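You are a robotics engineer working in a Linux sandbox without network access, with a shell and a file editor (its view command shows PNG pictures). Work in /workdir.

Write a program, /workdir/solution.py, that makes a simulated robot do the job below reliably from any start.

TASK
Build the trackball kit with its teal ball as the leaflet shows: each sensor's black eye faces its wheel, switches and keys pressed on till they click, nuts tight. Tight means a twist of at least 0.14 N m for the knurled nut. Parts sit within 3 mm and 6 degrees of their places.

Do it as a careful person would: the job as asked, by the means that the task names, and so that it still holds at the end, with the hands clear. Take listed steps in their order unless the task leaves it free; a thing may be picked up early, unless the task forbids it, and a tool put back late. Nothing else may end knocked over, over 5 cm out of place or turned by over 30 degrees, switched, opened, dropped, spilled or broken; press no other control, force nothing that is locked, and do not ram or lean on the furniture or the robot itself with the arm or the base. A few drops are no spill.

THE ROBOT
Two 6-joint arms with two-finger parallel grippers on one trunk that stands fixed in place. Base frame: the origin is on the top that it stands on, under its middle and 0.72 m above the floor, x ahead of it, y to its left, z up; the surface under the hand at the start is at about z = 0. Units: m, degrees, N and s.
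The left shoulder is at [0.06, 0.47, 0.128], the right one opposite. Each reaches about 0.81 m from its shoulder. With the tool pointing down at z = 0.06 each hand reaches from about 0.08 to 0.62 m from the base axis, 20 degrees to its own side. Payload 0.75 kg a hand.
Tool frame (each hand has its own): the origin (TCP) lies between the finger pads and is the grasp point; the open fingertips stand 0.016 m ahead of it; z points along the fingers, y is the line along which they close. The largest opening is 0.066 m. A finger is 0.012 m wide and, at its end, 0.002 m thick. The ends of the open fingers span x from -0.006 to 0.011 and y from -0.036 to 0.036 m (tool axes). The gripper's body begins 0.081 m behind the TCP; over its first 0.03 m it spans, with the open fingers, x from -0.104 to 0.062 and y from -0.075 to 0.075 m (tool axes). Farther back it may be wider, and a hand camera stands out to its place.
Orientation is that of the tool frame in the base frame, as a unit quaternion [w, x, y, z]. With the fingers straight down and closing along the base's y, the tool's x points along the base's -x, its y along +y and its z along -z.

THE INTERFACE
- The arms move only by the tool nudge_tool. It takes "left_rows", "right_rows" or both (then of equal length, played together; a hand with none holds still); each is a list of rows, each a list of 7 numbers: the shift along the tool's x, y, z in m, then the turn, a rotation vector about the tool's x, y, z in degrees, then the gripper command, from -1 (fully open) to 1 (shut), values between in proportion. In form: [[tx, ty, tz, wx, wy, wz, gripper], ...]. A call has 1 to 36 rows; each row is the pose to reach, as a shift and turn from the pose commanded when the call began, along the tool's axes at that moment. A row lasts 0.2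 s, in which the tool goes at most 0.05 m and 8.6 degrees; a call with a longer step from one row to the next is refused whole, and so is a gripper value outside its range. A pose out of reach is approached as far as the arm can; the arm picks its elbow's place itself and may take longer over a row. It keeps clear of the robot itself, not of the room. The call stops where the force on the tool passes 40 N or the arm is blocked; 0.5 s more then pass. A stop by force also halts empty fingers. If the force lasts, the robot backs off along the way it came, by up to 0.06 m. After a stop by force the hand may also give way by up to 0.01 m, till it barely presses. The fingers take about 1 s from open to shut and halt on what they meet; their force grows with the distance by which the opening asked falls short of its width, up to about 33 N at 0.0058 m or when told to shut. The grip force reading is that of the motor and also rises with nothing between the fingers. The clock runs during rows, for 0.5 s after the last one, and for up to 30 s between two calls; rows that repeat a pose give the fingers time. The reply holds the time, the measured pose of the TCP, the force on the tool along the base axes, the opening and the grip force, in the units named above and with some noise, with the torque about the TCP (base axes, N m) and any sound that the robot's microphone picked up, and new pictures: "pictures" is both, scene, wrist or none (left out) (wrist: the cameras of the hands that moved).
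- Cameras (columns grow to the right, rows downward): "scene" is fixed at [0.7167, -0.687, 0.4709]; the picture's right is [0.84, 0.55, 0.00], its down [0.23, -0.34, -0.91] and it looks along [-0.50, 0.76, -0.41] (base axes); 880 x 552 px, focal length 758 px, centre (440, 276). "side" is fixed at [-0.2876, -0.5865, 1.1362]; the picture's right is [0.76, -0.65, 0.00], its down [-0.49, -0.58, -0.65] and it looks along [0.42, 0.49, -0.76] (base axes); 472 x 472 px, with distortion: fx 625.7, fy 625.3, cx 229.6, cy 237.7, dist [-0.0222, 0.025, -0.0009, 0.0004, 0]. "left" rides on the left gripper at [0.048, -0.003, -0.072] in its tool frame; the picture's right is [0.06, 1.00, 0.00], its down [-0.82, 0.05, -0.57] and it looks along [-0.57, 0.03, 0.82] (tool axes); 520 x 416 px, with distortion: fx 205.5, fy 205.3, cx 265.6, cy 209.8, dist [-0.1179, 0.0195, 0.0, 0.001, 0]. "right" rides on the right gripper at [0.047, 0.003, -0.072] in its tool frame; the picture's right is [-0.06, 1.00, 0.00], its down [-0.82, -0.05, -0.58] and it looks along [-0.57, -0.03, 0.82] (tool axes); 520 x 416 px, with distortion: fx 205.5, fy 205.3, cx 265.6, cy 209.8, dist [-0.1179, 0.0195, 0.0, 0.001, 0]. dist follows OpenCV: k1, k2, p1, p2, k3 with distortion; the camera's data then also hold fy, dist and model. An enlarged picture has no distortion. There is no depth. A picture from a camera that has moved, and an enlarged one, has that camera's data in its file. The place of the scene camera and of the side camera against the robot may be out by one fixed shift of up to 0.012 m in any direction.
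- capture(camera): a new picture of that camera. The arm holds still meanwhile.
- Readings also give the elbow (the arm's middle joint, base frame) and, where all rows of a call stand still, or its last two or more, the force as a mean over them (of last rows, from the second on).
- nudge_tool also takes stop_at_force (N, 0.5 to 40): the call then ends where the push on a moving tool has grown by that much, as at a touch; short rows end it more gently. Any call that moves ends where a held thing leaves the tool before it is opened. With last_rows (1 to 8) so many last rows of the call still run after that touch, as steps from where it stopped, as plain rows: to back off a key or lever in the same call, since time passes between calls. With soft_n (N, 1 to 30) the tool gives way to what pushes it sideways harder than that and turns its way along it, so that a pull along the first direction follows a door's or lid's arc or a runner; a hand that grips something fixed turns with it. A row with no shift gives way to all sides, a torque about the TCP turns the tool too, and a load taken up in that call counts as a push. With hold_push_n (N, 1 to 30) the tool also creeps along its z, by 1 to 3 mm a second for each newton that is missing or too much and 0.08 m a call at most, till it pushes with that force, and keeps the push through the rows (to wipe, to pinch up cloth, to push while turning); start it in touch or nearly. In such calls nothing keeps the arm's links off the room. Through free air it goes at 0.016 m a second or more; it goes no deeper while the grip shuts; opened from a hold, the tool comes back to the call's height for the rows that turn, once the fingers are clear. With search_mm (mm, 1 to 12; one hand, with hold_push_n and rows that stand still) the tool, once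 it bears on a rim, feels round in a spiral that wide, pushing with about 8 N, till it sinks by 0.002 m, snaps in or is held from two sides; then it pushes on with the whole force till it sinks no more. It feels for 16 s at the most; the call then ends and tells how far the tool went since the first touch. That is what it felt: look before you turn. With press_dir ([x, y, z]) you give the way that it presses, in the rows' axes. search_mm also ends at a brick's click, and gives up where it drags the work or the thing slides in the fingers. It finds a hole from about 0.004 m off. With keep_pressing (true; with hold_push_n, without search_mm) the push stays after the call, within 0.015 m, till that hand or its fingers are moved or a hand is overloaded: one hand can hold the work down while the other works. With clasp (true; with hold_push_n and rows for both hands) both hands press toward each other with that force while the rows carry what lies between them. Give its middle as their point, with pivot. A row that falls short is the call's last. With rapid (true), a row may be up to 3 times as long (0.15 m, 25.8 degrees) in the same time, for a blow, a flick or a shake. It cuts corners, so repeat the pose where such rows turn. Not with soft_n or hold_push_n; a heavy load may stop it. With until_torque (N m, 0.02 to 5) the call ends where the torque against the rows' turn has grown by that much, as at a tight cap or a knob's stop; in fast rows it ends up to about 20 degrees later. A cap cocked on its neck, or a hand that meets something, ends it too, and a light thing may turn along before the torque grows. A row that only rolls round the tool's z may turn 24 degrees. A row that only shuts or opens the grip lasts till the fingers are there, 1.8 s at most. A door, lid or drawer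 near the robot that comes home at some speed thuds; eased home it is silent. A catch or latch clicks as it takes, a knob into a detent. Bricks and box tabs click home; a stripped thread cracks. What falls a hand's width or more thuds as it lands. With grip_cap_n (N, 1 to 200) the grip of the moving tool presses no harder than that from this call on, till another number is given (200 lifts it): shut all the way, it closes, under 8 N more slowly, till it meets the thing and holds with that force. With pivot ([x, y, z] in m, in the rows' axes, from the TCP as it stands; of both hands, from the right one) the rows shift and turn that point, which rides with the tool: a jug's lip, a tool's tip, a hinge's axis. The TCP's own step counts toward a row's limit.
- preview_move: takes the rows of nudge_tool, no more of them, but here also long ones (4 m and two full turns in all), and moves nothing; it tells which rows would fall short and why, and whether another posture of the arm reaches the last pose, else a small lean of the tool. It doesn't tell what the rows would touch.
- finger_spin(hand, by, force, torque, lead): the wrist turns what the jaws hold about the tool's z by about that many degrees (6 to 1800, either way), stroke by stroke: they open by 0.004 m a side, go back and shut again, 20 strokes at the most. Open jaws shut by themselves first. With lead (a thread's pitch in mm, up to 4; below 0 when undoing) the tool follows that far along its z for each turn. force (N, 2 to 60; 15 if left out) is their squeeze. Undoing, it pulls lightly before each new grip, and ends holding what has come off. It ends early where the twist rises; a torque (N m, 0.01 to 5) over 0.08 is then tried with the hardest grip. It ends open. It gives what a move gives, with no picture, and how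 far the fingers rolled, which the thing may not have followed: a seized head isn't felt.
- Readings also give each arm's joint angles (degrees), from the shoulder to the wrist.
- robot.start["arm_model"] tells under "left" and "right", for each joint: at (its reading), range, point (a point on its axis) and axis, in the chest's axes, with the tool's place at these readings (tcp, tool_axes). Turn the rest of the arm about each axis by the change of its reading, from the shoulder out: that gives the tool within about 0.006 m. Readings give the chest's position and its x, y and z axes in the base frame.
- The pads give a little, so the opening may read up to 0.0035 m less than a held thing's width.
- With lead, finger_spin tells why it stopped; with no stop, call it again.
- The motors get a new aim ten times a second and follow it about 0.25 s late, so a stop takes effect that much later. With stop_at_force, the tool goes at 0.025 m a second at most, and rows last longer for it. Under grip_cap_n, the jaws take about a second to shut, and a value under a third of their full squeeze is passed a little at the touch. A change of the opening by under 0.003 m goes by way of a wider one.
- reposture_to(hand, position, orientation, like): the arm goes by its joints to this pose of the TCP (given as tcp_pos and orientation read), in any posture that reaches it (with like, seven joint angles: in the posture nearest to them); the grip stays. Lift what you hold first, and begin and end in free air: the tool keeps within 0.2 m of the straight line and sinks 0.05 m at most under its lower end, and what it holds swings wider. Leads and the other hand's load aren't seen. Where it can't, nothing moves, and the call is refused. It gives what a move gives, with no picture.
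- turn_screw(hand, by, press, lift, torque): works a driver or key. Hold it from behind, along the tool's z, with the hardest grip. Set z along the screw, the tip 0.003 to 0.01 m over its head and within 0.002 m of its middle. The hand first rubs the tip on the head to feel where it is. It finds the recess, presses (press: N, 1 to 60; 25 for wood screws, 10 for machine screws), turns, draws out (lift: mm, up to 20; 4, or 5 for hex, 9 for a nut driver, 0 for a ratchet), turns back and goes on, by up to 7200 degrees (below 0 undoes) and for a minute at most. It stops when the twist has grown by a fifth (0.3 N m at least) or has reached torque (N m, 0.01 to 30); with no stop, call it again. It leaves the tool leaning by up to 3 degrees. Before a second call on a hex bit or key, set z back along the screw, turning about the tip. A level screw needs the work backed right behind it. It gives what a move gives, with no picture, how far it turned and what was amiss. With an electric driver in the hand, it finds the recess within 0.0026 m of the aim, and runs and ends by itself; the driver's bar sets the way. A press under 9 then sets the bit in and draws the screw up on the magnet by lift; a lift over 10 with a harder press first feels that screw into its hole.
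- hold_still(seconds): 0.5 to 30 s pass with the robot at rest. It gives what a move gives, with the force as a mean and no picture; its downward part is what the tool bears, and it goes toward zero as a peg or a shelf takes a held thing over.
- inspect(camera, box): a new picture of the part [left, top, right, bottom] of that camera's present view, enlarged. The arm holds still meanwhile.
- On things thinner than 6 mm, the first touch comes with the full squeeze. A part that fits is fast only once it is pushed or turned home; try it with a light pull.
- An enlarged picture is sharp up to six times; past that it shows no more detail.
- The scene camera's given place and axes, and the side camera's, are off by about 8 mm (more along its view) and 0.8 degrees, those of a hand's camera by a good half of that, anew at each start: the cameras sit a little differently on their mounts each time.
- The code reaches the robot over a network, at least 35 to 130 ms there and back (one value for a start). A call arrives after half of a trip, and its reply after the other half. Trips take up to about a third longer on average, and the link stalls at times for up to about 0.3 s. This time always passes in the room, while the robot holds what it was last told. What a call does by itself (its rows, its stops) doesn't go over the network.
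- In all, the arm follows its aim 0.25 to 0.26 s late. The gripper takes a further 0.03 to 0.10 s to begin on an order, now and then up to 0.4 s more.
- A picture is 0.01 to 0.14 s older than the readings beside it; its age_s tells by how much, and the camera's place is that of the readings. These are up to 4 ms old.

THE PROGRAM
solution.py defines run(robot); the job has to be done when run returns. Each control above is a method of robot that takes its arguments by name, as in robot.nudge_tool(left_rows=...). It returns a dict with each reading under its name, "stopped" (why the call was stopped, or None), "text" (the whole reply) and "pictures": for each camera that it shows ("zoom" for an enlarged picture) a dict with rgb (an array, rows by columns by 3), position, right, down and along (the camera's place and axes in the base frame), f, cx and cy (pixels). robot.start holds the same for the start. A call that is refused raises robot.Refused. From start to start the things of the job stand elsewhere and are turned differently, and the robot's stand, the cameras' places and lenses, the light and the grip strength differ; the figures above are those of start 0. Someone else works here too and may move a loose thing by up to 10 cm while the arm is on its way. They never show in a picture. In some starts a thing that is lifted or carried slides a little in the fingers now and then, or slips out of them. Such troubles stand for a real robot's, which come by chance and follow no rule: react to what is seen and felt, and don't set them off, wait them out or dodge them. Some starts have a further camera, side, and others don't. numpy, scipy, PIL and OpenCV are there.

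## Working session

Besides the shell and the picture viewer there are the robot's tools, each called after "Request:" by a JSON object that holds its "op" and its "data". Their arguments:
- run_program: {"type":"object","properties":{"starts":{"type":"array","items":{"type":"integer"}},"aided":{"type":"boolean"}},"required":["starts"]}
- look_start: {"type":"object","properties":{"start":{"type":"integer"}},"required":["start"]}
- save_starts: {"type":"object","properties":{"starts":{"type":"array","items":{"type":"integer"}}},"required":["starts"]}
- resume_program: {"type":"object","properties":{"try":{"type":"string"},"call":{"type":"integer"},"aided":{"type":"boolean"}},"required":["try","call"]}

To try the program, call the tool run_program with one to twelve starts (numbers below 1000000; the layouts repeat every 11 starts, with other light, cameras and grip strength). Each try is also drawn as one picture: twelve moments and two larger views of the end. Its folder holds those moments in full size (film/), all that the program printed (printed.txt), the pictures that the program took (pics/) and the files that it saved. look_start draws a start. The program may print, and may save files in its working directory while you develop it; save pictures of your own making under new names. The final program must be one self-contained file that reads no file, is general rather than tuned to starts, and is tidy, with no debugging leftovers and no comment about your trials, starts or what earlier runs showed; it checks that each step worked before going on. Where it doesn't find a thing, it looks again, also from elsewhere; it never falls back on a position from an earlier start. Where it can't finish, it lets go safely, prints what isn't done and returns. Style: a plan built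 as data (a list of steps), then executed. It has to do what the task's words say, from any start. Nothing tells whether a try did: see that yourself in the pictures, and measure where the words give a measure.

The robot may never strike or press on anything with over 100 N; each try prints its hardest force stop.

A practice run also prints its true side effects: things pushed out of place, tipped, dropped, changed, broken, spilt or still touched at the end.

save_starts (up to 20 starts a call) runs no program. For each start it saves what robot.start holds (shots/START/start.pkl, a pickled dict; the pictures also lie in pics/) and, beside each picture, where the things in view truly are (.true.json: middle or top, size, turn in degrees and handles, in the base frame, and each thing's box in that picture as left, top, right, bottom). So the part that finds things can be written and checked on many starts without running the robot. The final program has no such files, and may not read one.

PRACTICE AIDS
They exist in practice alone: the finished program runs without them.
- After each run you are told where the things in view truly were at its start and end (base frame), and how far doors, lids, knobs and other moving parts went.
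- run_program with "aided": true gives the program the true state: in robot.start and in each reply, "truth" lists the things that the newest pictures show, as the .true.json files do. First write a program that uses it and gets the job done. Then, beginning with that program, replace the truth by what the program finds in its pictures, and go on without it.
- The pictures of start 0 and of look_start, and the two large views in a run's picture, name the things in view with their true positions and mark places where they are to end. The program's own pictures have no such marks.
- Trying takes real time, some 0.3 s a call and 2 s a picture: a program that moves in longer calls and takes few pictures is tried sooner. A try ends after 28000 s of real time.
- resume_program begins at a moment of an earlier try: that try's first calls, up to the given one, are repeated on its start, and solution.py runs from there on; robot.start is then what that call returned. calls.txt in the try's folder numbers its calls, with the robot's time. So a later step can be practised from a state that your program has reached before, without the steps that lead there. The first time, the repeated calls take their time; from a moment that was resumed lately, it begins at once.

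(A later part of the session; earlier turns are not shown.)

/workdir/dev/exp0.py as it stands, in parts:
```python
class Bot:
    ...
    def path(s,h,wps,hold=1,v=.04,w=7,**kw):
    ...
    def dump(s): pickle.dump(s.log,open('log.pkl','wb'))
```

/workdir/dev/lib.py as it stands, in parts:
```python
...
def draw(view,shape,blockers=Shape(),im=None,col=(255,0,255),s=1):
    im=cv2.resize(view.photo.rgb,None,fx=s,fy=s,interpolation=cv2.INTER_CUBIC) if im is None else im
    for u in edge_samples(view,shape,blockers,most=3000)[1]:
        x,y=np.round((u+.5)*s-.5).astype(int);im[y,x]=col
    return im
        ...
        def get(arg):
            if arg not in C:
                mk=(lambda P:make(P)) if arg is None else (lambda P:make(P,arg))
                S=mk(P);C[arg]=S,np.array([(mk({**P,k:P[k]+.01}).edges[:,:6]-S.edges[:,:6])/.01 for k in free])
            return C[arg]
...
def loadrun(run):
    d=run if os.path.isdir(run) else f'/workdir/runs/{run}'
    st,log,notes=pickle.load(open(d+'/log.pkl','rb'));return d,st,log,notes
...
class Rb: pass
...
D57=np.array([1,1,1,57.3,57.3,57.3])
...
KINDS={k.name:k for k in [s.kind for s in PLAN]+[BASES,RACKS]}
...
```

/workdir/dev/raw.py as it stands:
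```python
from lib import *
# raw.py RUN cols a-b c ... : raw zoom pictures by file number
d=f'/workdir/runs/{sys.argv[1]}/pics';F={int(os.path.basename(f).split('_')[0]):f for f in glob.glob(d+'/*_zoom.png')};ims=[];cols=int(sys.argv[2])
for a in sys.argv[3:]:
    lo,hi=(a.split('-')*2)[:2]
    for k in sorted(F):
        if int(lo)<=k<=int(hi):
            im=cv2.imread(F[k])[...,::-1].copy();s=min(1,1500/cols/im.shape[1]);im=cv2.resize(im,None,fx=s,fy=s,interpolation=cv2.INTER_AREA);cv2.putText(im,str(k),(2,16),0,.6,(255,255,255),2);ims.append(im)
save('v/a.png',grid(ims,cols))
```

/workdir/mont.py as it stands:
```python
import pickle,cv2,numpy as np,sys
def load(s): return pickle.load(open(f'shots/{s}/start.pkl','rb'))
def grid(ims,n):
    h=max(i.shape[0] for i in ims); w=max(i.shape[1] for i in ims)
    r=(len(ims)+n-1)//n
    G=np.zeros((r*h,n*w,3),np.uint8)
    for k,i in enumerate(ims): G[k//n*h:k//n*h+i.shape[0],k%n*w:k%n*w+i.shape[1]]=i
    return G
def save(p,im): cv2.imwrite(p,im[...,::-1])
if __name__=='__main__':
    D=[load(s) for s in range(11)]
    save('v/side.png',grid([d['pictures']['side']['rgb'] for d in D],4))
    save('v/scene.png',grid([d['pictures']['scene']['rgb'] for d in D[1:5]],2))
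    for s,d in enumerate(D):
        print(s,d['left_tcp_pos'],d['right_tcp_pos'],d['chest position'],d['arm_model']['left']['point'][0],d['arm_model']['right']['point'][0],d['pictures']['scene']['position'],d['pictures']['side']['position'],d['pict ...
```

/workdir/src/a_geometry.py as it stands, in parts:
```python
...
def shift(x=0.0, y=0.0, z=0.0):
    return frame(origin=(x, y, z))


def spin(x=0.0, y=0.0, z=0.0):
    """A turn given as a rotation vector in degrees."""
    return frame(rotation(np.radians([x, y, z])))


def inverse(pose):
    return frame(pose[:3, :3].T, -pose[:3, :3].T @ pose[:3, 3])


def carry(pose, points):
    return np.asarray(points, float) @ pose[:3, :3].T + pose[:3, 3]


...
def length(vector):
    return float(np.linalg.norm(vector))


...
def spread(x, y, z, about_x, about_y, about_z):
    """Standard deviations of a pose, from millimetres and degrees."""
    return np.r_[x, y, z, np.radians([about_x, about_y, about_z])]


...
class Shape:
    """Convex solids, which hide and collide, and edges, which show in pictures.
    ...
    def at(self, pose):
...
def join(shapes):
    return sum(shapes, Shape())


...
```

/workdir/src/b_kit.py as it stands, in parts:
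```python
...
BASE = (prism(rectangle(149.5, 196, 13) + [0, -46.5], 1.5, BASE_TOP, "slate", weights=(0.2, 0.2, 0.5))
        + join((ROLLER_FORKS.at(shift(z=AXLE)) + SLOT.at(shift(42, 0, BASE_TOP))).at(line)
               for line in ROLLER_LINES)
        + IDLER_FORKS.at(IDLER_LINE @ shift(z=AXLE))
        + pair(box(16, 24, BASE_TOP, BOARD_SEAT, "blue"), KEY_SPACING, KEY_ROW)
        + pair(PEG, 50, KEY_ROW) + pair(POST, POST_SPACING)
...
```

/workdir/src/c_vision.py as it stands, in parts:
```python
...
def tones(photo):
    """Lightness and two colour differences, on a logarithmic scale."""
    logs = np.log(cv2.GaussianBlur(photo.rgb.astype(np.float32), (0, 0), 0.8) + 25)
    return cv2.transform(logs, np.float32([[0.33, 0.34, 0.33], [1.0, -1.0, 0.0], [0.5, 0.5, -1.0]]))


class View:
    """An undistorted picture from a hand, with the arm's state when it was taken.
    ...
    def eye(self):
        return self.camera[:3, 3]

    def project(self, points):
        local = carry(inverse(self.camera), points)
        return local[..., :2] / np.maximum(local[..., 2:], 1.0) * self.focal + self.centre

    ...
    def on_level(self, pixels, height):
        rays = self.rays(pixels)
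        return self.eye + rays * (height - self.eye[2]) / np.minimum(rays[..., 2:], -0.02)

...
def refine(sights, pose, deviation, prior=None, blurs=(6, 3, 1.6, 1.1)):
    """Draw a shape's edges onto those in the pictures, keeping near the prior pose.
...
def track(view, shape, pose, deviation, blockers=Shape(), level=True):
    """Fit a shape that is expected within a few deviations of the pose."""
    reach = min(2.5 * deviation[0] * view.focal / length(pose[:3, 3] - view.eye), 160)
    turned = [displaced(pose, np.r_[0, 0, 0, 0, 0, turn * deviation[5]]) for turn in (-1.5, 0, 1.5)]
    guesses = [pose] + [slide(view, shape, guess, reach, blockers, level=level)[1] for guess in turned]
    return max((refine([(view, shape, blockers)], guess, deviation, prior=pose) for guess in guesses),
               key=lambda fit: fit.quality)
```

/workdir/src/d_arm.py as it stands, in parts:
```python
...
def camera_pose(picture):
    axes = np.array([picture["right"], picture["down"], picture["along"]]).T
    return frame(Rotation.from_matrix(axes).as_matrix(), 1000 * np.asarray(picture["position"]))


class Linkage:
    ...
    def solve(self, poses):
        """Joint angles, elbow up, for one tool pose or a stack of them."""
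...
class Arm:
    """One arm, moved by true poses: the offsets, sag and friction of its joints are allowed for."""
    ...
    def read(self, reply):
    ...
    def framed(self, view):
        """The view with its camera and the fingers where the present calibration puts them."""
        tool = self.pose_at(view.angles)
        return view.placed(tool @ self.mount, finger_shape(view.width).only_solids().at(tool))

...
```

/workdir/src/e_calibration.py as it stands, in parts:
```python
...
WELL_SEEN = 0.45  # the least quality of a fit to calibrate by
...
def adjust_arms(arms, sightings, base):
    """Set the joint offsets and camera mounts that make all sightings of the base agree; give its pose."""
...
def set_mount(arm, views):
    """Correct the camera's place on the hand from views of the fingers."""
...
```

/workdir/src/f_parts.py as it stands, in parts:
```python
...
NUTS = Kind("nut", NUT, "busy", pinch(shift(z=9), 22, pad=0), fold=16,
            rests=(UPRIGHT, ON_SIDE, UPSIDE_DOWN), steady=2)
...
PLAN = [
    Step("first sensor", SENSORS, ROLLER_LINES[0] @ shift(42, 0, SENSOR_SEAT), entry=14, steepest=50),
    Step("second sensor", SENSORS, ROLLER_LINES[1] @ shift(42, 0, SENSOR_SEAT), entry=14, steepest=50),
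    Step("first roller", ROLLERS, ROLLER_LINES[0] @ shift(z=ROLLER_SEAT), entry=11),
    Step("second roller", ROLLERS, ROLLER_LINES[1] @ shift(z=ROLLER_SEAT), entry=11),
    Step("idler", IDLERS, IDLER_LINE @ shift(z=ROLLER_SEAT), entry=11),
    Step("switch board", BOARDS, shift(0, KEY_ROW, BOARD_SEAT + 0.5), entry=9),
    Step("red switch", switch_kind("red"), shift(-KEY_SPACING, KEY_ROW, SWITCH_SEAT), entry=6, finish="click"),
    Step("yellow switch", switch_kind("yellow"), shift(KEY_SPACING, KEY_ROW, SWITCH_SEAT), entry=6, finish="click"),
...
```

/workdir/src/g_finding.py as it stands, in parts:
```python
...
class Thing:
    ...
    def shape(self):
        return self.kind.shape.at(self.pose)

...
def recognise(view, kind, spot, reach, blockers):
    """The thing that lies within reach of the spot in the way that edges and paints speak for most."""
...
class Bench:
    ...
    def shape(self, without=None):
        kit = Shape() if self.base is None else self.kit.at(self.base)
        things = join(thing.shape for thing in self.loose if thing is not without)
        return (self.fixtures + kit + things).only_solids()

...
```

View /workdir/dev/v/a.png

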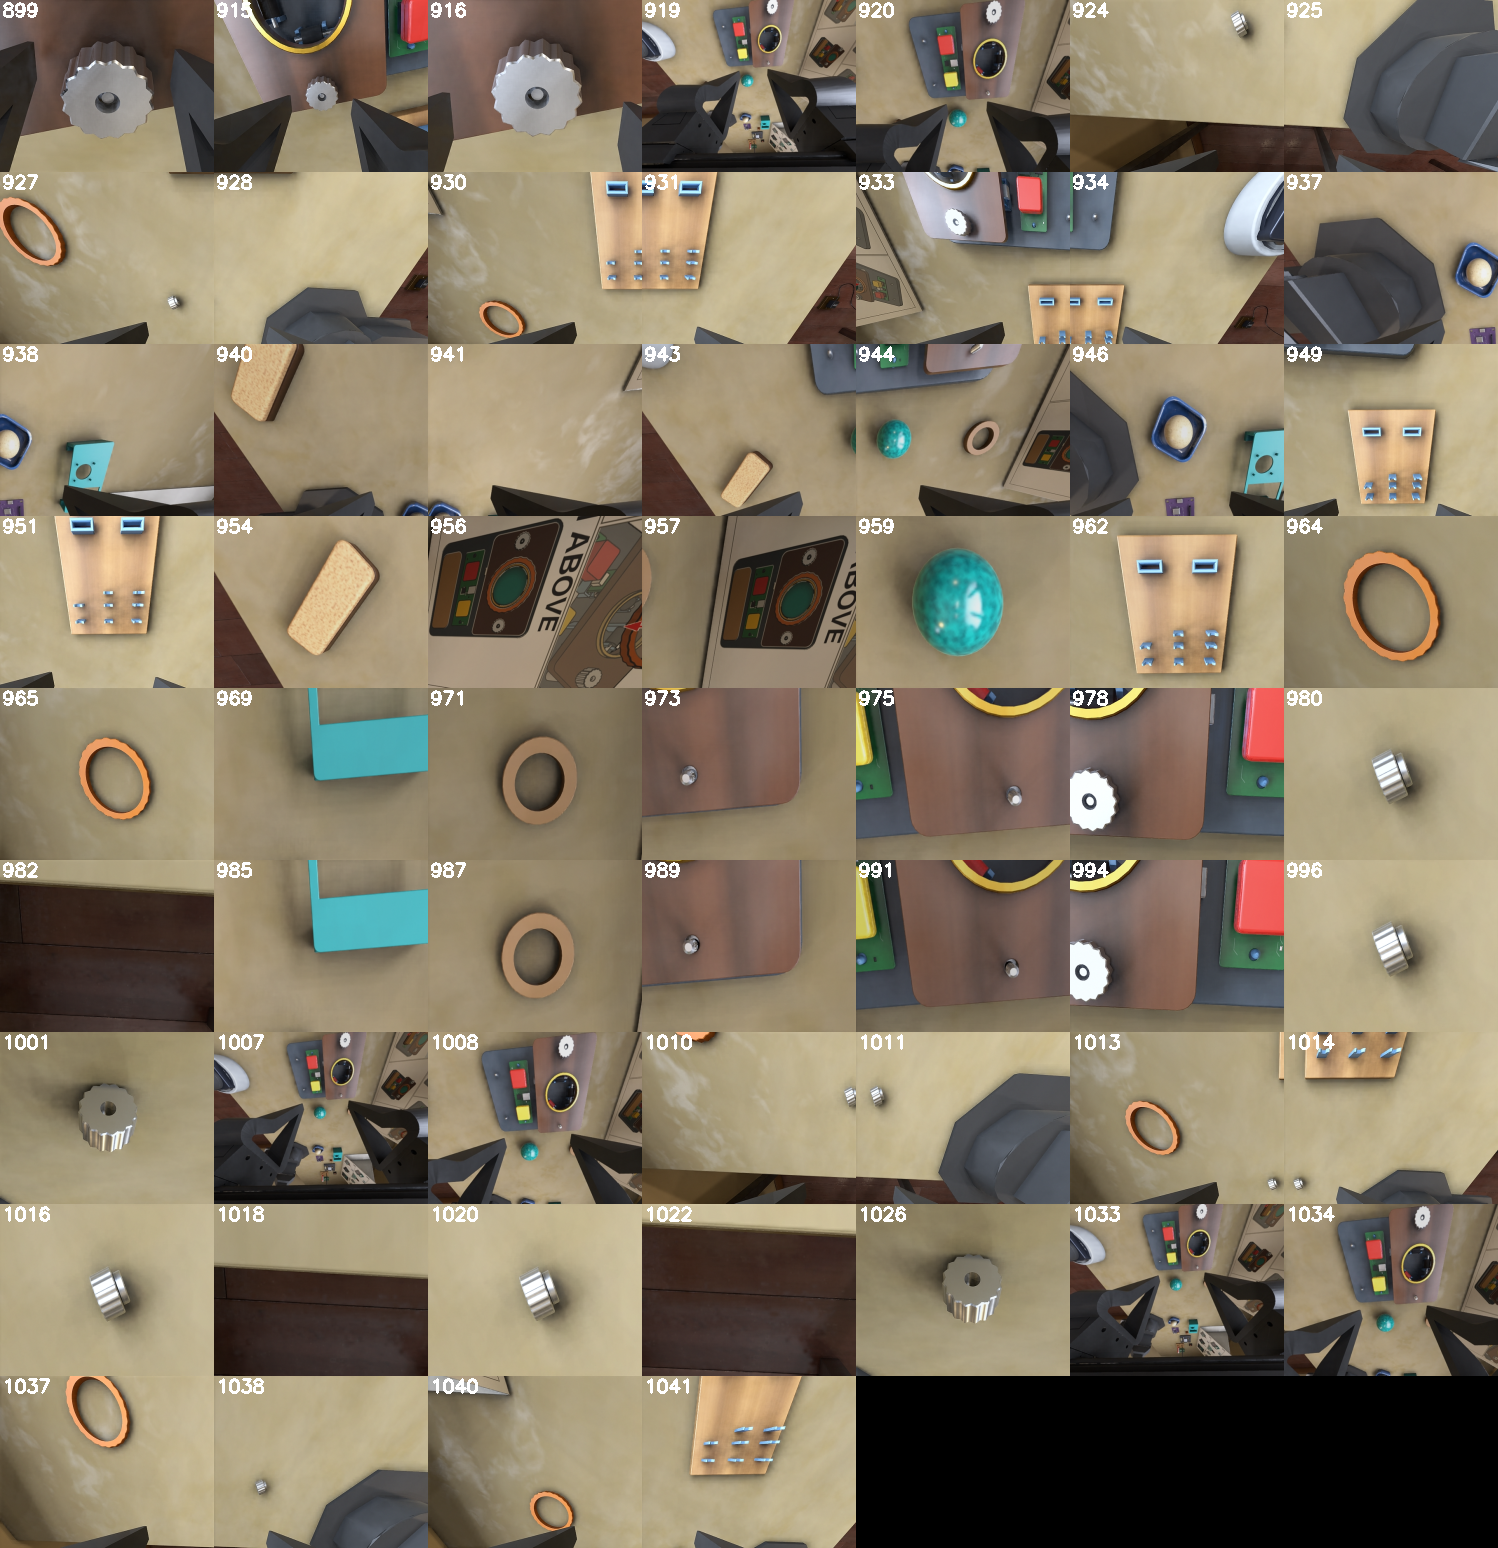

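```bash
cd /workdir/dev; python3 raw.py 036_start303 5 710-781
```

```text
(no output)
```

View /workdir/dev/v/a.png

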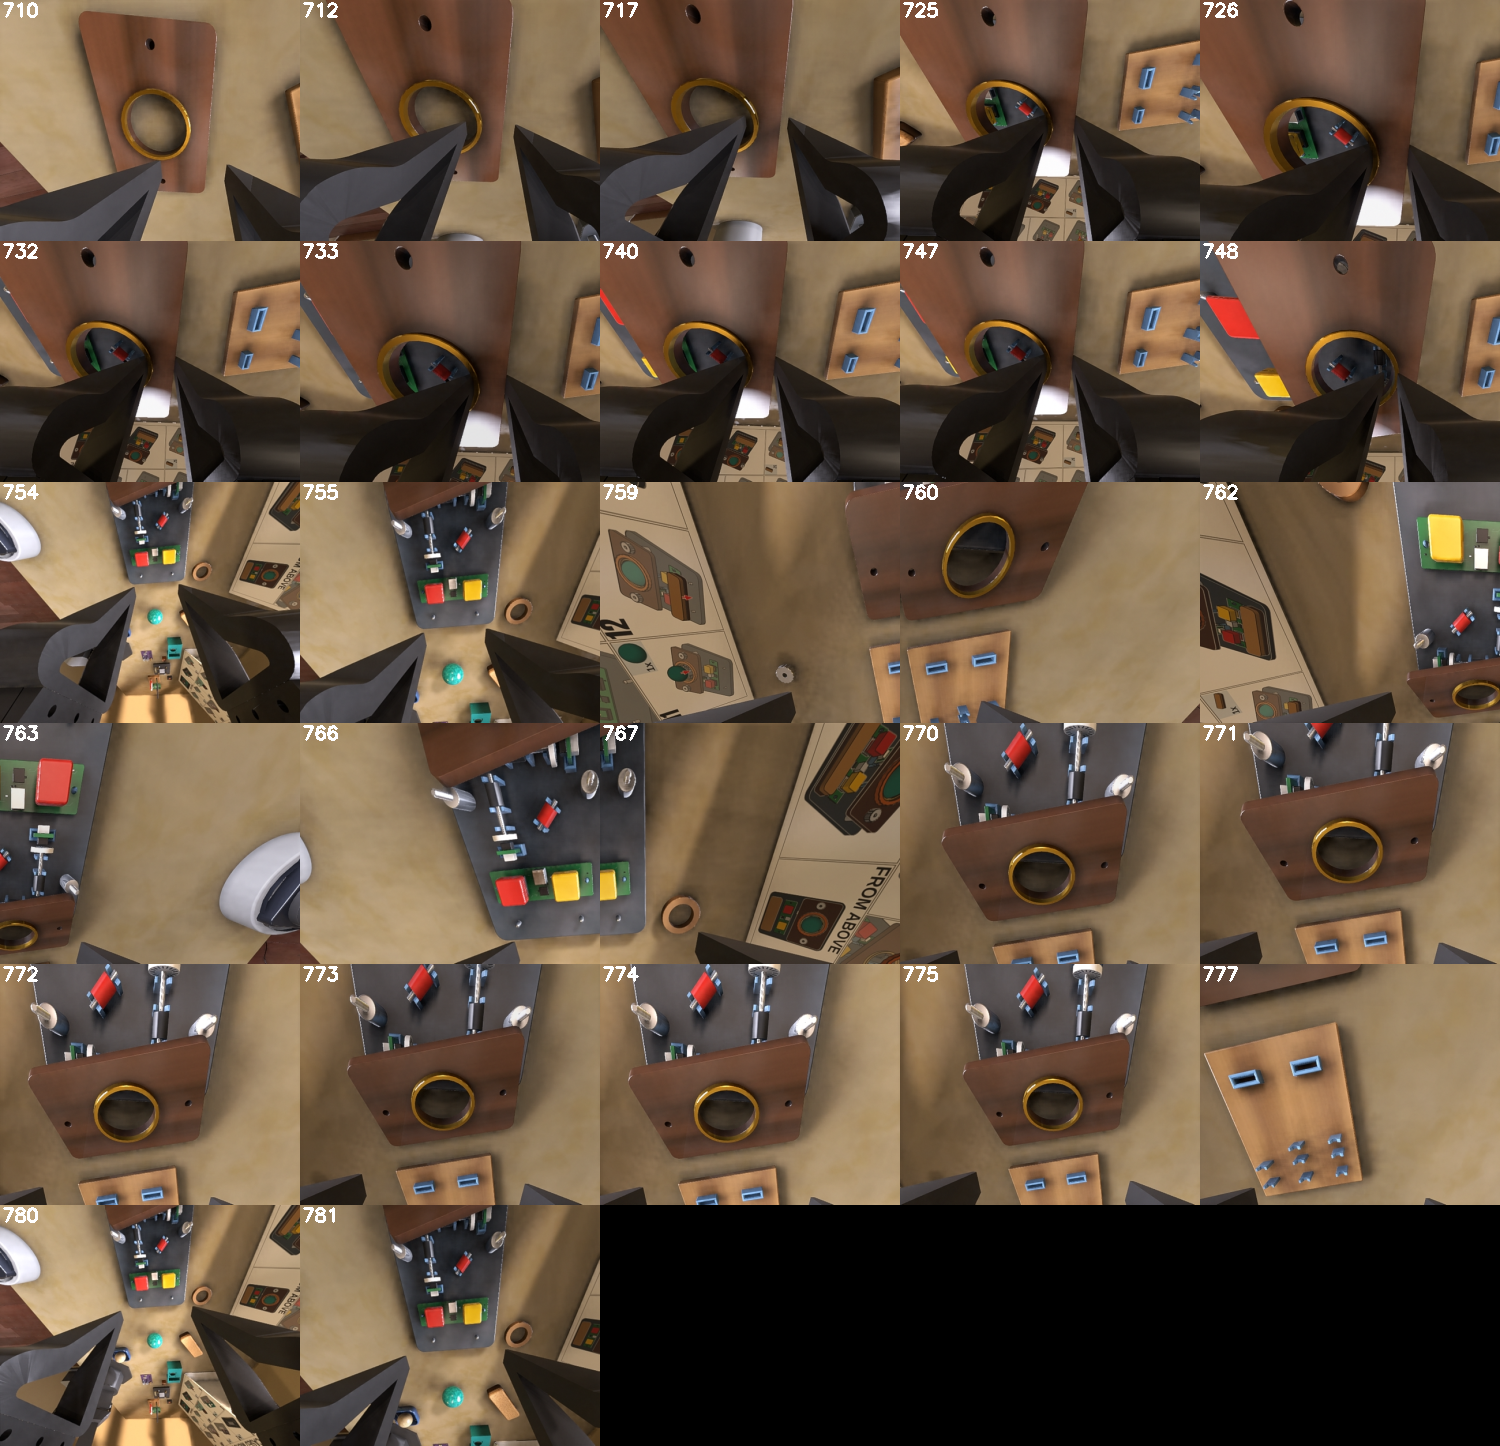

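```bash
cd /workdir/dev; cat sl.py; python3 - <<'E'
from lib import *
for run in sorted(glob.glob('/workdir/runs/0[23]*')):
    if not os.path.exists(run+'/log.pkl'): continue
    d,st,log,notes=loadrun(run)
    if len(log)<400: continue
    out=open(run+'/printed.txt').read().strip().split('\n')
    ev=[]
    for i,l in enumerate(log):
        if 'left the tool' in (l[2].get('stopped') or ''):
            sh=[n for n in notes if n[1]=='shut' and n[0]<=i];ro=[n for n in notes if n[1]=='route' and n[0]<=i]
            if not sh: continue
            h=ro[-1][3];ev.append((i,ro[-1][2],round(l[2]['time']-log[sh[-1][0]-1][2]['time'],1),np.round(np.array(l[2][h+'_tcp_pos'])*1e3)))
    sl=[(n[0],n[2]) for n in notes if n[1]=='setback' and 'slip' in n[2]]
    if ev or sl or 'built' not in out[-1]: print(run[-12:],out[-1][:30],ev,sl)
E
```

```text
from lib import *
# per run: the largest in-hand change of each step, and the plate's tilt
for run in sorted(r for a in sys.argv[1:] for r in glob.glob(f'/workdir/runs/{a}_*')):
    d,st,log,notes=loadrun(run);big=[];pl=[]
    for n in notes:
        if n[1]=='load':
            t=n[5]*D57
            if n[2]=='top plate': pl.append(f'{t[2]:.1f}/{t[3]:.1f}')
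            if length(t[:3])>3.2 and n[2] not in [b[0] for b in big]: big.append((n[2],t[:3].round(1).tolist()))
    print(run[-3:],'grip',max(l[2].get('left_gripper_force',0) for l in log),'plate',pl,big,[l[2]['stopped'][:20] for l in log if l[2].get('stopped') and 'left the' in l[2]['stopped']])
022_start220 not done: wrist rest [] []
022_start221 not done: yellow key, top plat [] []
022_start222 not done: second roller, idler [] []
022_start223 not done: wrist rest [] []
022_start224 not done: second nut, ring, ba [] []
022_start226 not done: wrist rest [] []
022_start227 not done: wrist rest [] []
022_start228 not done: wrist rest [] []
022_start229 not done: wrist rest [] []
022_start230 not done: ball, wrist rest [] []
024_start243 not done: second sensor, first [] []
024_start244 the trackball is built [(812, 'first nut', 228.2, array([328.,  39.,  84.])), (821, 'first nut', 237.8, array([330.,  38.,  83.])), (835, 'first nut', 254.2, array([328.,  41.,  82.])), (883, 'first nut', 321.1, array([333.,  42.,  82.])), (892, 'first nut', 330.5, array([340.,  36.,  86.])), (910, 'first nut', 350.3, array([337.,  42.,  82.])), (919, 'first nut', 359.1, array([345.,  37.,  87.])), (928, 'first nut', 369.5, array([342.,  43.,  82.])), (937, 'first nut', 378.4, array([348.,  39.,  86.])), (946, 'first nut', 387.4, array([348.,  41.,  85.])), (955, 'first nut', 397.7, array([347.,  46.,  84.])), (962, 'first nut', 404.9, array([354.,  40.,  85.])), (997, 'first nut', 458.8, array([347.,  45.,  75.])), (1006, 'first nut', 468.1, array([356.,  43.,  85.])), (1024, 'first nut', 487.3, array([359.,  45.,  86.])), (1033, 'first nut', 496.3, array([360.,  46.,  84.])), (1042, 'first nut', 506.2, array([358.,  52.,  83.])), (1051, 'first nut', 515.4, array([365.,  47.,  85.])), (1060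, 'first nut', 525.9, array([361.,  54.,  82.])), (1069, 'first nut', 535.0, array([367.,  50.,  86.])), (1078, 'first nut', 544.2, array([368.,  52.,  84.])), (1099, 'first nut', 567.2, array([364.,  57.,  84.])), (1141, 'first nut', 617.1, array([372.,  64.,  79.])), (1426, 'second nut', 248.6, array([375., -56.,  88.]))] []
024_start247 the trackball is built [] [(660, 'the top plate slipped out of the fingers')]
024_start249 the trackball is built [(1045, 'second nut', 203.6, array([390., -60.,  82.])), (1059, 'second nut', 218.8, array([389., -61.,  83.]))] []
024_start252 the trackball is built [(805, 'first nut', 227.0, array([346.,  29.,  90.])), (818, 'first nut', 240.2, array([345.,  32.,  87.])), (1054, 'second nut', 233.0, array([373., -78.,  85.]))] []
028_start261 the trackball is built [(670, 'top plate', 4.7, array([390., 163., 104.]))] []
028_start263 not done: ring, ball, wrist re [] []
030_start275 not done: yellow key, top plat [] []
030_start277 not done: second sensor, first [] []
s/032_start0  [] []
034_start286 the trackball is built [(690, 'first nut', 2.8, array([485., 348.,  39.]))] [(690, 'the nut slipped out of the fingers')]
```

```bash
cd /workdir/dev; python3 sl.py 028 030 034 | cut -c1-260; python3 - <<'E'
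from lib import *
for run,c in (('024_start247',660),('028_start261',671),('034_start286',691)):
    d,st,log,notes=loadrun(run);ro=[n for n in notes if n[1]=='route' and n[0]<c][-1];h=ro[3];g=[n for n in notes if n[1]=='grasp' and n[0]<c][-1]
    print(run,h,'grasp',g[2]*D57,g[3][:3,3])
    for i in range(g[0],c+1):
        r=log[i][2]
        if log[i][0]=='nudge_tool': print('  ',i+1,r['time'],len(log[i][1].get(h+'_rows',[])),np.array(r[h+'_tcp_pos'])*1e3,r[h+'_gripper_width'],r[h+'_gripper_force'],r[h+'_force'],(r['stopped'] or '')[:50],r.get('heard') or '')
E
sed -n '668,690p' ../runs/036_start307/calls.txt | tr '\n' ';'
```

```text
253 grip 31.7 plate ['-0.7/-0.8', '-0.8/-0.5', '-2.1/-1.2'] [] []
254 grip 30.0 plate ['0.8/-3.2', '0.7/-3.0', '0.5/-3.8'] [] []
255 grip 23.9 plate ['-1.2/-0.5', '-1.2/-0.3', '-2.4/-1.7'] [] []
256 grip 33.9 plate ['-1.0/-0.5', '-1.1/-0.4', '-1.3/-0.5'] [('nut', [2.8, -0.0, 5.5])] []
257 grip 33.8 plate ['-1.4/-0.9', '-1.5/-0.8', '-3.4/-3.7'] [('top plate', [-0.4, 0.4, -3.4]), ('nut', [1.2, 0.2, -5.2])] []
258 grip 31.8 plate ['-0.2/-1.0', '-0.3/-0.9', '-0.9/-2.1'] [] []
259 grip 33.9 plate ['-0.1/0.1', '-0.2/0.2', '-1.2/1.7'] [('nut', [-2.8, -0.2, -2.0])] []
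260 grip 25.9 plate ['-0.0/-1.4', '-0.5/-2.1', '-1.1/-1.8'] [('nut', [-2.3, -0.2, 4.7])] []
261 grip 28.3 plate ['0.6/0.0', '0.6/-0.0', '-0.3/-1.3'] [] ['stopped in row 10 (l']
262 grip 24.8 plate ['-0.7/-0.7', '-0.7/-0.7', '-3.0/2.9'] [] []
263 grip 21.8 plate ['-0.7/-0.4', '-1.7/-2.8', '-1.6/-1.7'] [] []
275 grip 33.0 plate [] [] []
276 grip 29.0 plate ['-1.4/-0.4', '-1.4/-0.4', '-2.3/-2.1'] [] []
277 grip 33.4 plate [] [] []
278 grip 29.7 plate ['-1.2/-0.4', '-1.3/-0.2', '-2.0/-1.7'] [('switch board', [-3.2, 0.2, -1.5])] []
279 grip 33.9 plate ['-0.8/-1.0', '-0.9/-1.1', '-1.3/-2.4'] [('nut', [-3.2, -0.2, 0.3])] []
280 grip 33.9 plate ['-0.2/-0.2', '-0.2/-0.1', '-1.8/-2.5'] [] []
281 grip 30.8 plate ['-0.5/0.5', '-0.5/0.5', '-2.3/3.1'] [] []
282 grip 26.8 plate ['-0.2/-0.7', '-0.2/-0.6', '-0.5/-1.3'] [] []
283 grip 33.6 plate ['-0.2/-0.8', '-0.1/-0.9', '-0.2/-0.9', '-0.2/-1.0', '-1.4/-2.5'] [('switch board', [-0.8, -0.1, 4.0])] []
284 grip 34.0 plate ['-0.4/0.8', '-0.4/0.8', '-1.7/2.6'] [('nut', [-1.6, 0.1, 3.1])] []
285 grip 33.8 plate ['-0.3/-0.5', '-0.4/-0.3', '-1.4/-2.2'] [('ring', [0.9, -0.0, -4.1])] []
286 grip 33.9 plate ['-1.3/-0.9', '-1.3/-0.8', '-4.2/-4.3', '-4.2/-4.3', '-4.9/-5.2'] [('top plate', [-0.3, 0.6, -4.2])] ['stopped in row 1 (le']
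287 grip 34.0 plate ['-0.1/-0.1', '-0.1/-0.1', '-1.4/-1.7'] [('ring', [-1.0, 1.4, 6.2])] []
288 grip 24.8 plate ['-1.2/-1.5', '-1.2/-1.5', '-2.2/-2.8'] [('wrist rest', [-0.6, -0.3, -3.5])] []
289 grip 33.8 plate ['-0.5/-0.8', '-0.6/-0.7', '-2.7/-3.7'] [('nut', [-2.8, -0.1, -2.9])] []
290 grip 21.9 plate ['-1.1/-1.1', '-1.3/-0.9', '-1.7/-1.4'] [] []
291 grip 33.9 plate ['-0.6/-0.4', '-0.7/-0.5', '-1.0/-1.5'] [('red key', [2.0, -0.1, -2.6]), ('nut', [-3.2, -0.1, -2.0])] []
292 grip 22.8 plate ['-1.0/0.7', '-1.1/0.6', '-2.8/3.0'] [] []
293 grip 33.9 plate ['-1.9/-0.6', '-1.9/-0.6', '-3.7/-3.2'] [('top plate', [-0.0, 0.3, -3.7])] []
294 grip 33.8 plate ['-1.2/-1.3', '-1.2/-1.3', '-2.6/-3.3'] [] []
295 grip 25.0 plate ['-1.4/0.4', '-1.4/0.2', '-4.5/4.2'] [('top plate', [0.4, -0.4, -4.5])] []
296 grip 29.8 plate ['-0.1/-0.5', '-0.2/-0.5', '-1.2/-2.4'] [('nut', [-3.2, 0.1, 1.8]), ('ring', [0.4, -1.1, 4.5])] []
024_start247 left grasp [0.37 0.03 0.03 0.16 0.1  0.02] [ 2.71 36.49 19.92]
   637 773.2 1 [442.5 265.8  19.4] 0.0347 0.1 [-3.4, 1.3, -1.1]  
   638 774.4 1 [443.4 265.7  19.4] 0.0202 25.5 [1.7, -1.1, -0.5]  
   639 776.4 7 [442.4 266.   34.6] 0.0202 25.4 [-5.5, 1.9, -2.4]  
   640 781.1 20 [302.7 -19.5 121.7] 0.0198 25.1 [-6.8, 13.8, -4.2]  
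   643 783.0 4 [305.5 -18.4 108.6] 0.0198 24.5 [-3.7, 5.3, -3.0]  
   644 783.7 1 [306.4 -19.7 105.7] 0.0198 25.4 [3.9, -9.6, 1.6]  
   645 784.5 1 [305.4 -18.4 104.5] 0.0198 24.9 [1.3, -0.6, -0.4]  
   648 785.8 1 [305.8 -18.9 104.1] 0.0198 25.4 [1.9, -3.7, 1.3]  
   649 786.6 1 [305.5 -18.1  98.6] 0.0198 24.8 [3.8, -6.6, 1.8]  
   650 787.5 1 [305.2 -18.1  96.4] 0.0198 25.3 [0.0, 1.2, 0.9]  
   651 788.5 1 [305.4 -18.3  94.4] 0.0198 25.1 [-2.1, 4.4, 0.8]  
   652 789.3 1 [305.3 -18.   91.2] 0.0198 25.7 [0.9, -2.9, 2.9]  
   653 790.1 1 [305.2 -18.3  87. ] 0.0198 25.4 [1.3, -3.4, 1.7]  
   654 790.9 1 [306.1 -18.5  84.4] 0.0198 25.2 [-0.1, -0.5, 2.7]  
   655 791.6 1 [305.5 -18.1  81.6] 0.0198 24.6 [-1.1, 0.9, 0.7]  
   656 792.5 1 [305.7 -18.5  76.3] 0.0198 24.8 [1.3, -3.6, 1.6]  
   657 793.2 1 [304.9 -18.3  72.6] 0.0198 25.0 [-2.2, 4.9, 1.8]  
   658 794.0 1 [305.3 -18.5  70.1] 0.0198 25.1 [-0.2, -1.8, 3.6]  
   659 794.8 1 [312.6 -18.   72.3] 0.0036 24.9 [5.4, -8.7, 10.4]  
   660 795.6 1 [312.7 -17.8  72.3] 0.0036 25.0 [7.0, -11.6, 10.1]  
   661 796.4 1 [312.7 -17.8  72.3] 0.0036 24.7 [6.7, -11.1, 9.0]  
028_start261 left grasp [ 0.36 -0.49 -0.4   0.21 -0.11 -0.15] [ 3.39 36.2  19.64]
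   668 837.3 1 [410.6 214.5  18.9] 0.035 0.1 [1.6, -2.1, -0.6]  
   669 838.7 1 [409.9 215.   18.9] 0.0202 27.5 [-3.3, 1.9, 0.1]  
   670 840.7 7 [409.1 216.   33. ] 0.0202 26.2 [3.3, -2.3, -1.7]  
   671 843.4 18 [390.4 162.7 103.5] 0.0001 21.3 [9.3, -8.0, 0.4] stopped in row 10 (left hand): the held thing left 
   672 844.2 1 [390.2 163.  103.5] 0.0001 21.1 [8.1, -8.5, -0.3]  
034_start286 left grasp [ 0.32  0.41 -0.96 -0.24  0.39 -0.05] [ 0.02 -0.36 21.04]
   688 805.8 1 [483.3 349.   20.6] 0.0357 0.1 [-0.2, 1.3, -1.1]  
   689 806.9 1 [483.4 348.9  20.7] 0.0204 32.3 [-1.1, -0.2, -0.6]  
   690 808.9 7 [485.5 347.8  39.3] 0.0 25.6 [5.5, -2.0, -0.5]  
   691 809.7 1 [485.2 347.9  38.8] 0.0 26.0 [0.5, -0.1, 0.5] stopped in row 1 (left hand): the held thing left  
   692 812.1 9 [484.9 348.5  67. ] 0.0 26.2 [4.1, -2.0, -1.4]  
668 860.4 s nudge_tool;669 860.5 s inspect;670 860.6 s inspect;671 863.1 s nudge_tool;672 863.2 s inspect;673 863.3 s inspect;674 865.9 s nudge_tool;675 866.0 s inspect;676 866.1 s inspect;677 867.7 s nudge_tool;678 867.8 s inspect;679 870.5 s nudge_tool;680 870.5 s inspect;681 875.0 s nudge_tool;682 875.1 s inspect;683 875.2 s inspect;684 875.3 s inspect;685 877.0 s nudge_tool;686 877.0 s inspect;687 878.7 s nudge_tool;688 878.8 s inspect;689 878.9 s inspect;690 881.5 s nudge_tool;
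```

```bash
cd /workdir/dev; nproc; cat >> lib.py <<'E'
def rawrun(run):
    """calibrated arms and view(k,side,width) of a try that has no log"""
    d=f'/workdir/runs/{run}';n=int(run.split('start')[1]);r=Rb();r.start=pickle.load(open(f'/workdir/shots/{n}/start.pkl','rb'))
    A={h:Arm(r,h,[]) for h in('left','right')};M={h:a.mount for h,a in A.items()}
    def view(k,h='left',w=66):
        a=A[h];p=json.load(open(f'{d}/pics/{k:03d}_zoom.json'));p['rgb']=cv2.imread(f'{d}/pics/{k:03d}_zoom.png')[...,::-1].copy()
        a.angles=a.links.solve(camera_pose(p)@inverse(M[h]));a.width=w;return a.framed(View(p,a))
    K=sorted(int(os.path.basename(f).split('_')[0]) for f in glob.glob(d+'/pics/*_zoom.png'));cf=f'/workdir/dev/cal_{run}.pkl'
    if not os.path.exists(cf):
        for j,h in enumerate(A): set_mount(A[h],[view(k,h,w) for k,w in zip(K[3*j:],(6,30,66))])
        for h,ks in (('left',K[6:14]),('right',K[14:20])): A[h].table_tone=np.median([tones(view(k,h).photo)[:330:4,::4].copy() for k in ks],axis=(0,1,2))
        t=[t for f in glob.glob(f'/workdir/shots/{n}/pics/*.true.json') for t in (lambda j:j if isinstance(j,list) else j['things'])(json.load(open(f))) if 'base' in t['name']][0]
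        base=shift(*np.array(t['middle'][:2])*1e3)@spin(z=t['turn'])@shift(y=46.5);views=[];spot=carry(base,[0,-25,20])
        i=next(i for i in range(20,40) if abs(view(K[i]).eye[2]-271)>14 and length(view(K[i]).project(spot)-[260,208])<90)
        views=[view(k,'left' if j<6 else 'right') for j,k in enumerate(K[i:i+12])]
        for dev in (spread(20,20,10,3,3,4),spread(4,4,4,1,1,1)):
            P=[v.arm.framed(v) for v in views];F=[refine([(v,BASE,Shape())],track(v,BASE,base,dev).pose,spread(20,20,20,5,5,5),blurs=(1.6,1.1)) for v in P]
            print([round(f.quality,2) for f in F]);base=adjust_arms(list(A.values()),[(v,f) for v,f in zip(P,F) if f.quality>WELL_SEEN],base)
        pickle.dump((base,[(a.offsets,a.stand,a.mount,a.table_tone) for a in A.values()]),open(cf,'wb'))
    base,c=pickle.load(open(cf,'rb'))
    for a,x in zip(A.values(),c): a.offsets,a.stand,a.mount,a.table_tone=x
    return A,view,base
def kit_upto(n): return BASE+join(s.kind.shape.at(s.seat) for s in PLAN[:n])
E
head -c 500 $(ls ../shots/*/pics/*.true.json | head -1)
```

```text
2
{"time_s": 0.0, "things": [{"name": "trackball base", "centre": [0.285, 0.037, 0.036], "size": [0.15, 0.197, 0.071], "yaw": -89.0, "tilt": 0, "foot_top_z": [0.0, 0.071], "box": [3, -4, 148, 146]}, {"name": "slotted roller", "centre": [0.225, 0.332, 0.032], "size": [0.046, 0.022, 0.022], "yaw": -93.0, "tilt": 0, "foot_top_z": [0.021, 0.043], "box": [226, 4, 265, 26]}, {"name": "slotted roller", "centre": [0.265, 0.33, 0.032], "size": [0.046, 0.022, 0.022], "yaw": -93.0, "tilt": 0, "foot_top_z": [
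```

Request:
{"op": "save_starts", "data": {"starts": [302,303,306,307]}}

```text
shots/302: start.pkl, pics/000_scene.true.json, pics/000_right.true.json, pics/000_left.true.json, pics/000_side.true.json
shots/303: start.pkl, pics/000_scene.true.json, pics/000_right.true.json, pics/000_left.true.json, pics/000_side.true.json
shots/306: start.pkl, pics/000_scene.true.json, pics/000_right.true.json, pics/000_left.true.json, pics/000_side.true.json
shots/307: start.pkl, pics/000_scene.true.json, pics/000_right.true.json, pics/000_left.true.json, pics/000_side.true.json
```

```bash
cd /workdir/dev; sed -i "s/t\['middle'\]/t['centre']/;s/t\['turn'\]/t['yaw']/" lib.py; cat > t1.py <<'E'
from lib import *
import time
R={n:rawrun(f'036_start{n}') for n in (302,303,306,307)}
ims=[]
def show(v,t,b=Shape(),txt=''):
    im=draw(v,t.shape,b);cv2.putText(im,f'{txt} {t.likeness:.2f} q{t.quality:.2f}',(2,16),0,.6,(255,255,255),2);ims.append(im)
def each(v,kind,spot,reach,b=Shape()):
    for r in kind.rests:
        k=copy.copy(kind);k.rests=[r];t=recognise(v,k,np.array(spot,float),reach,b);show(v,t,b)
A,view,base=R[302];v=view(530,'left',28);each(v,KINDS['red switch'],v.on_level(np.array([260,190]),10),20)
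A,view,base=R[307]
for k,w in((996,66),(1001,36),(1026,36)): each(view(k,'left',w),NUTS,[290,401,10],20)
save('v/a.png',grid(ims,3))
E
python3 t1.py
```

```text
[np.float64(0.71), 0.0, 0.0, np.float64(0.74), np.float64(0.76), np.float64(0.73), np.float64(0.73), np.float64(0.71), np.float64(0.71), np.float64(0.68), np.float64(0.66), np.float64(0.65)]
[np.float64(0.71), 0.0, 0.0, np.float64(0.74), np.float64(0.75), np.float64(0.73), np.float64(0.73), np.float64(0.71), np.float64(0.7), np.float64(0.68), np.float64(0.66), np.float64(0.65)]
[np.float64(0.72), 0.0, 0.0, np.float64(0.72), np.float64(0.72), np.float64(0.69), np.float64(0.73), np.float64(0.72), np.float64(0.76), np.float64(0.74), np.float64(0.75), np.float64(0.72)]
[np.float64(0.72), 0.0, 0.0, np.float64(0.73), np.float64(0.72), np.float64(0.68), np.float64(0.72), np.float64(0.72), np.float64(0.76), np.float64(0.74), np.float64(0.76), np.float64(0.72)]
[np.float64(0.7), np.float64(0.69), np.float64(0.68), np.float64(0.71), np.float64(0.71), np.float64(0.69), np.float64(0.77), np.float64(0.72), np.float64(0.72), np.float64(0.7), np.float64(0.74), np.float64(0.74)]
[np.float64(0.7), np.float64(0.69), np.float64(0.68), np.float64(0.71), np.float64(0.71), np.float64(0.7), np.float64(0.77), np.float64(0.72), np.float64(0.72), np.float64(0.7), np.float64(0.74), np.float64(0.74)]
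[np.float64(0.73), np.float64(0.9), 0.0, np.float64(0.74), np.float64(0.73), np.float64(0.74), np.float64(0.74), np.float64(0.74), np.float64(0.75), np.float64(0.73), np.float64(0.73), np.float64(0.73)]
[np.float64(0.08), np.float64(0.91), 0.0, np.float64(0.74), np.float64(0.73), np.float64(0.75), np.float64(0.75), np.float64(0.75), np.float64(0.75), np.float64(0.73), np.float64(0.72), np.float64(0.74)]
```

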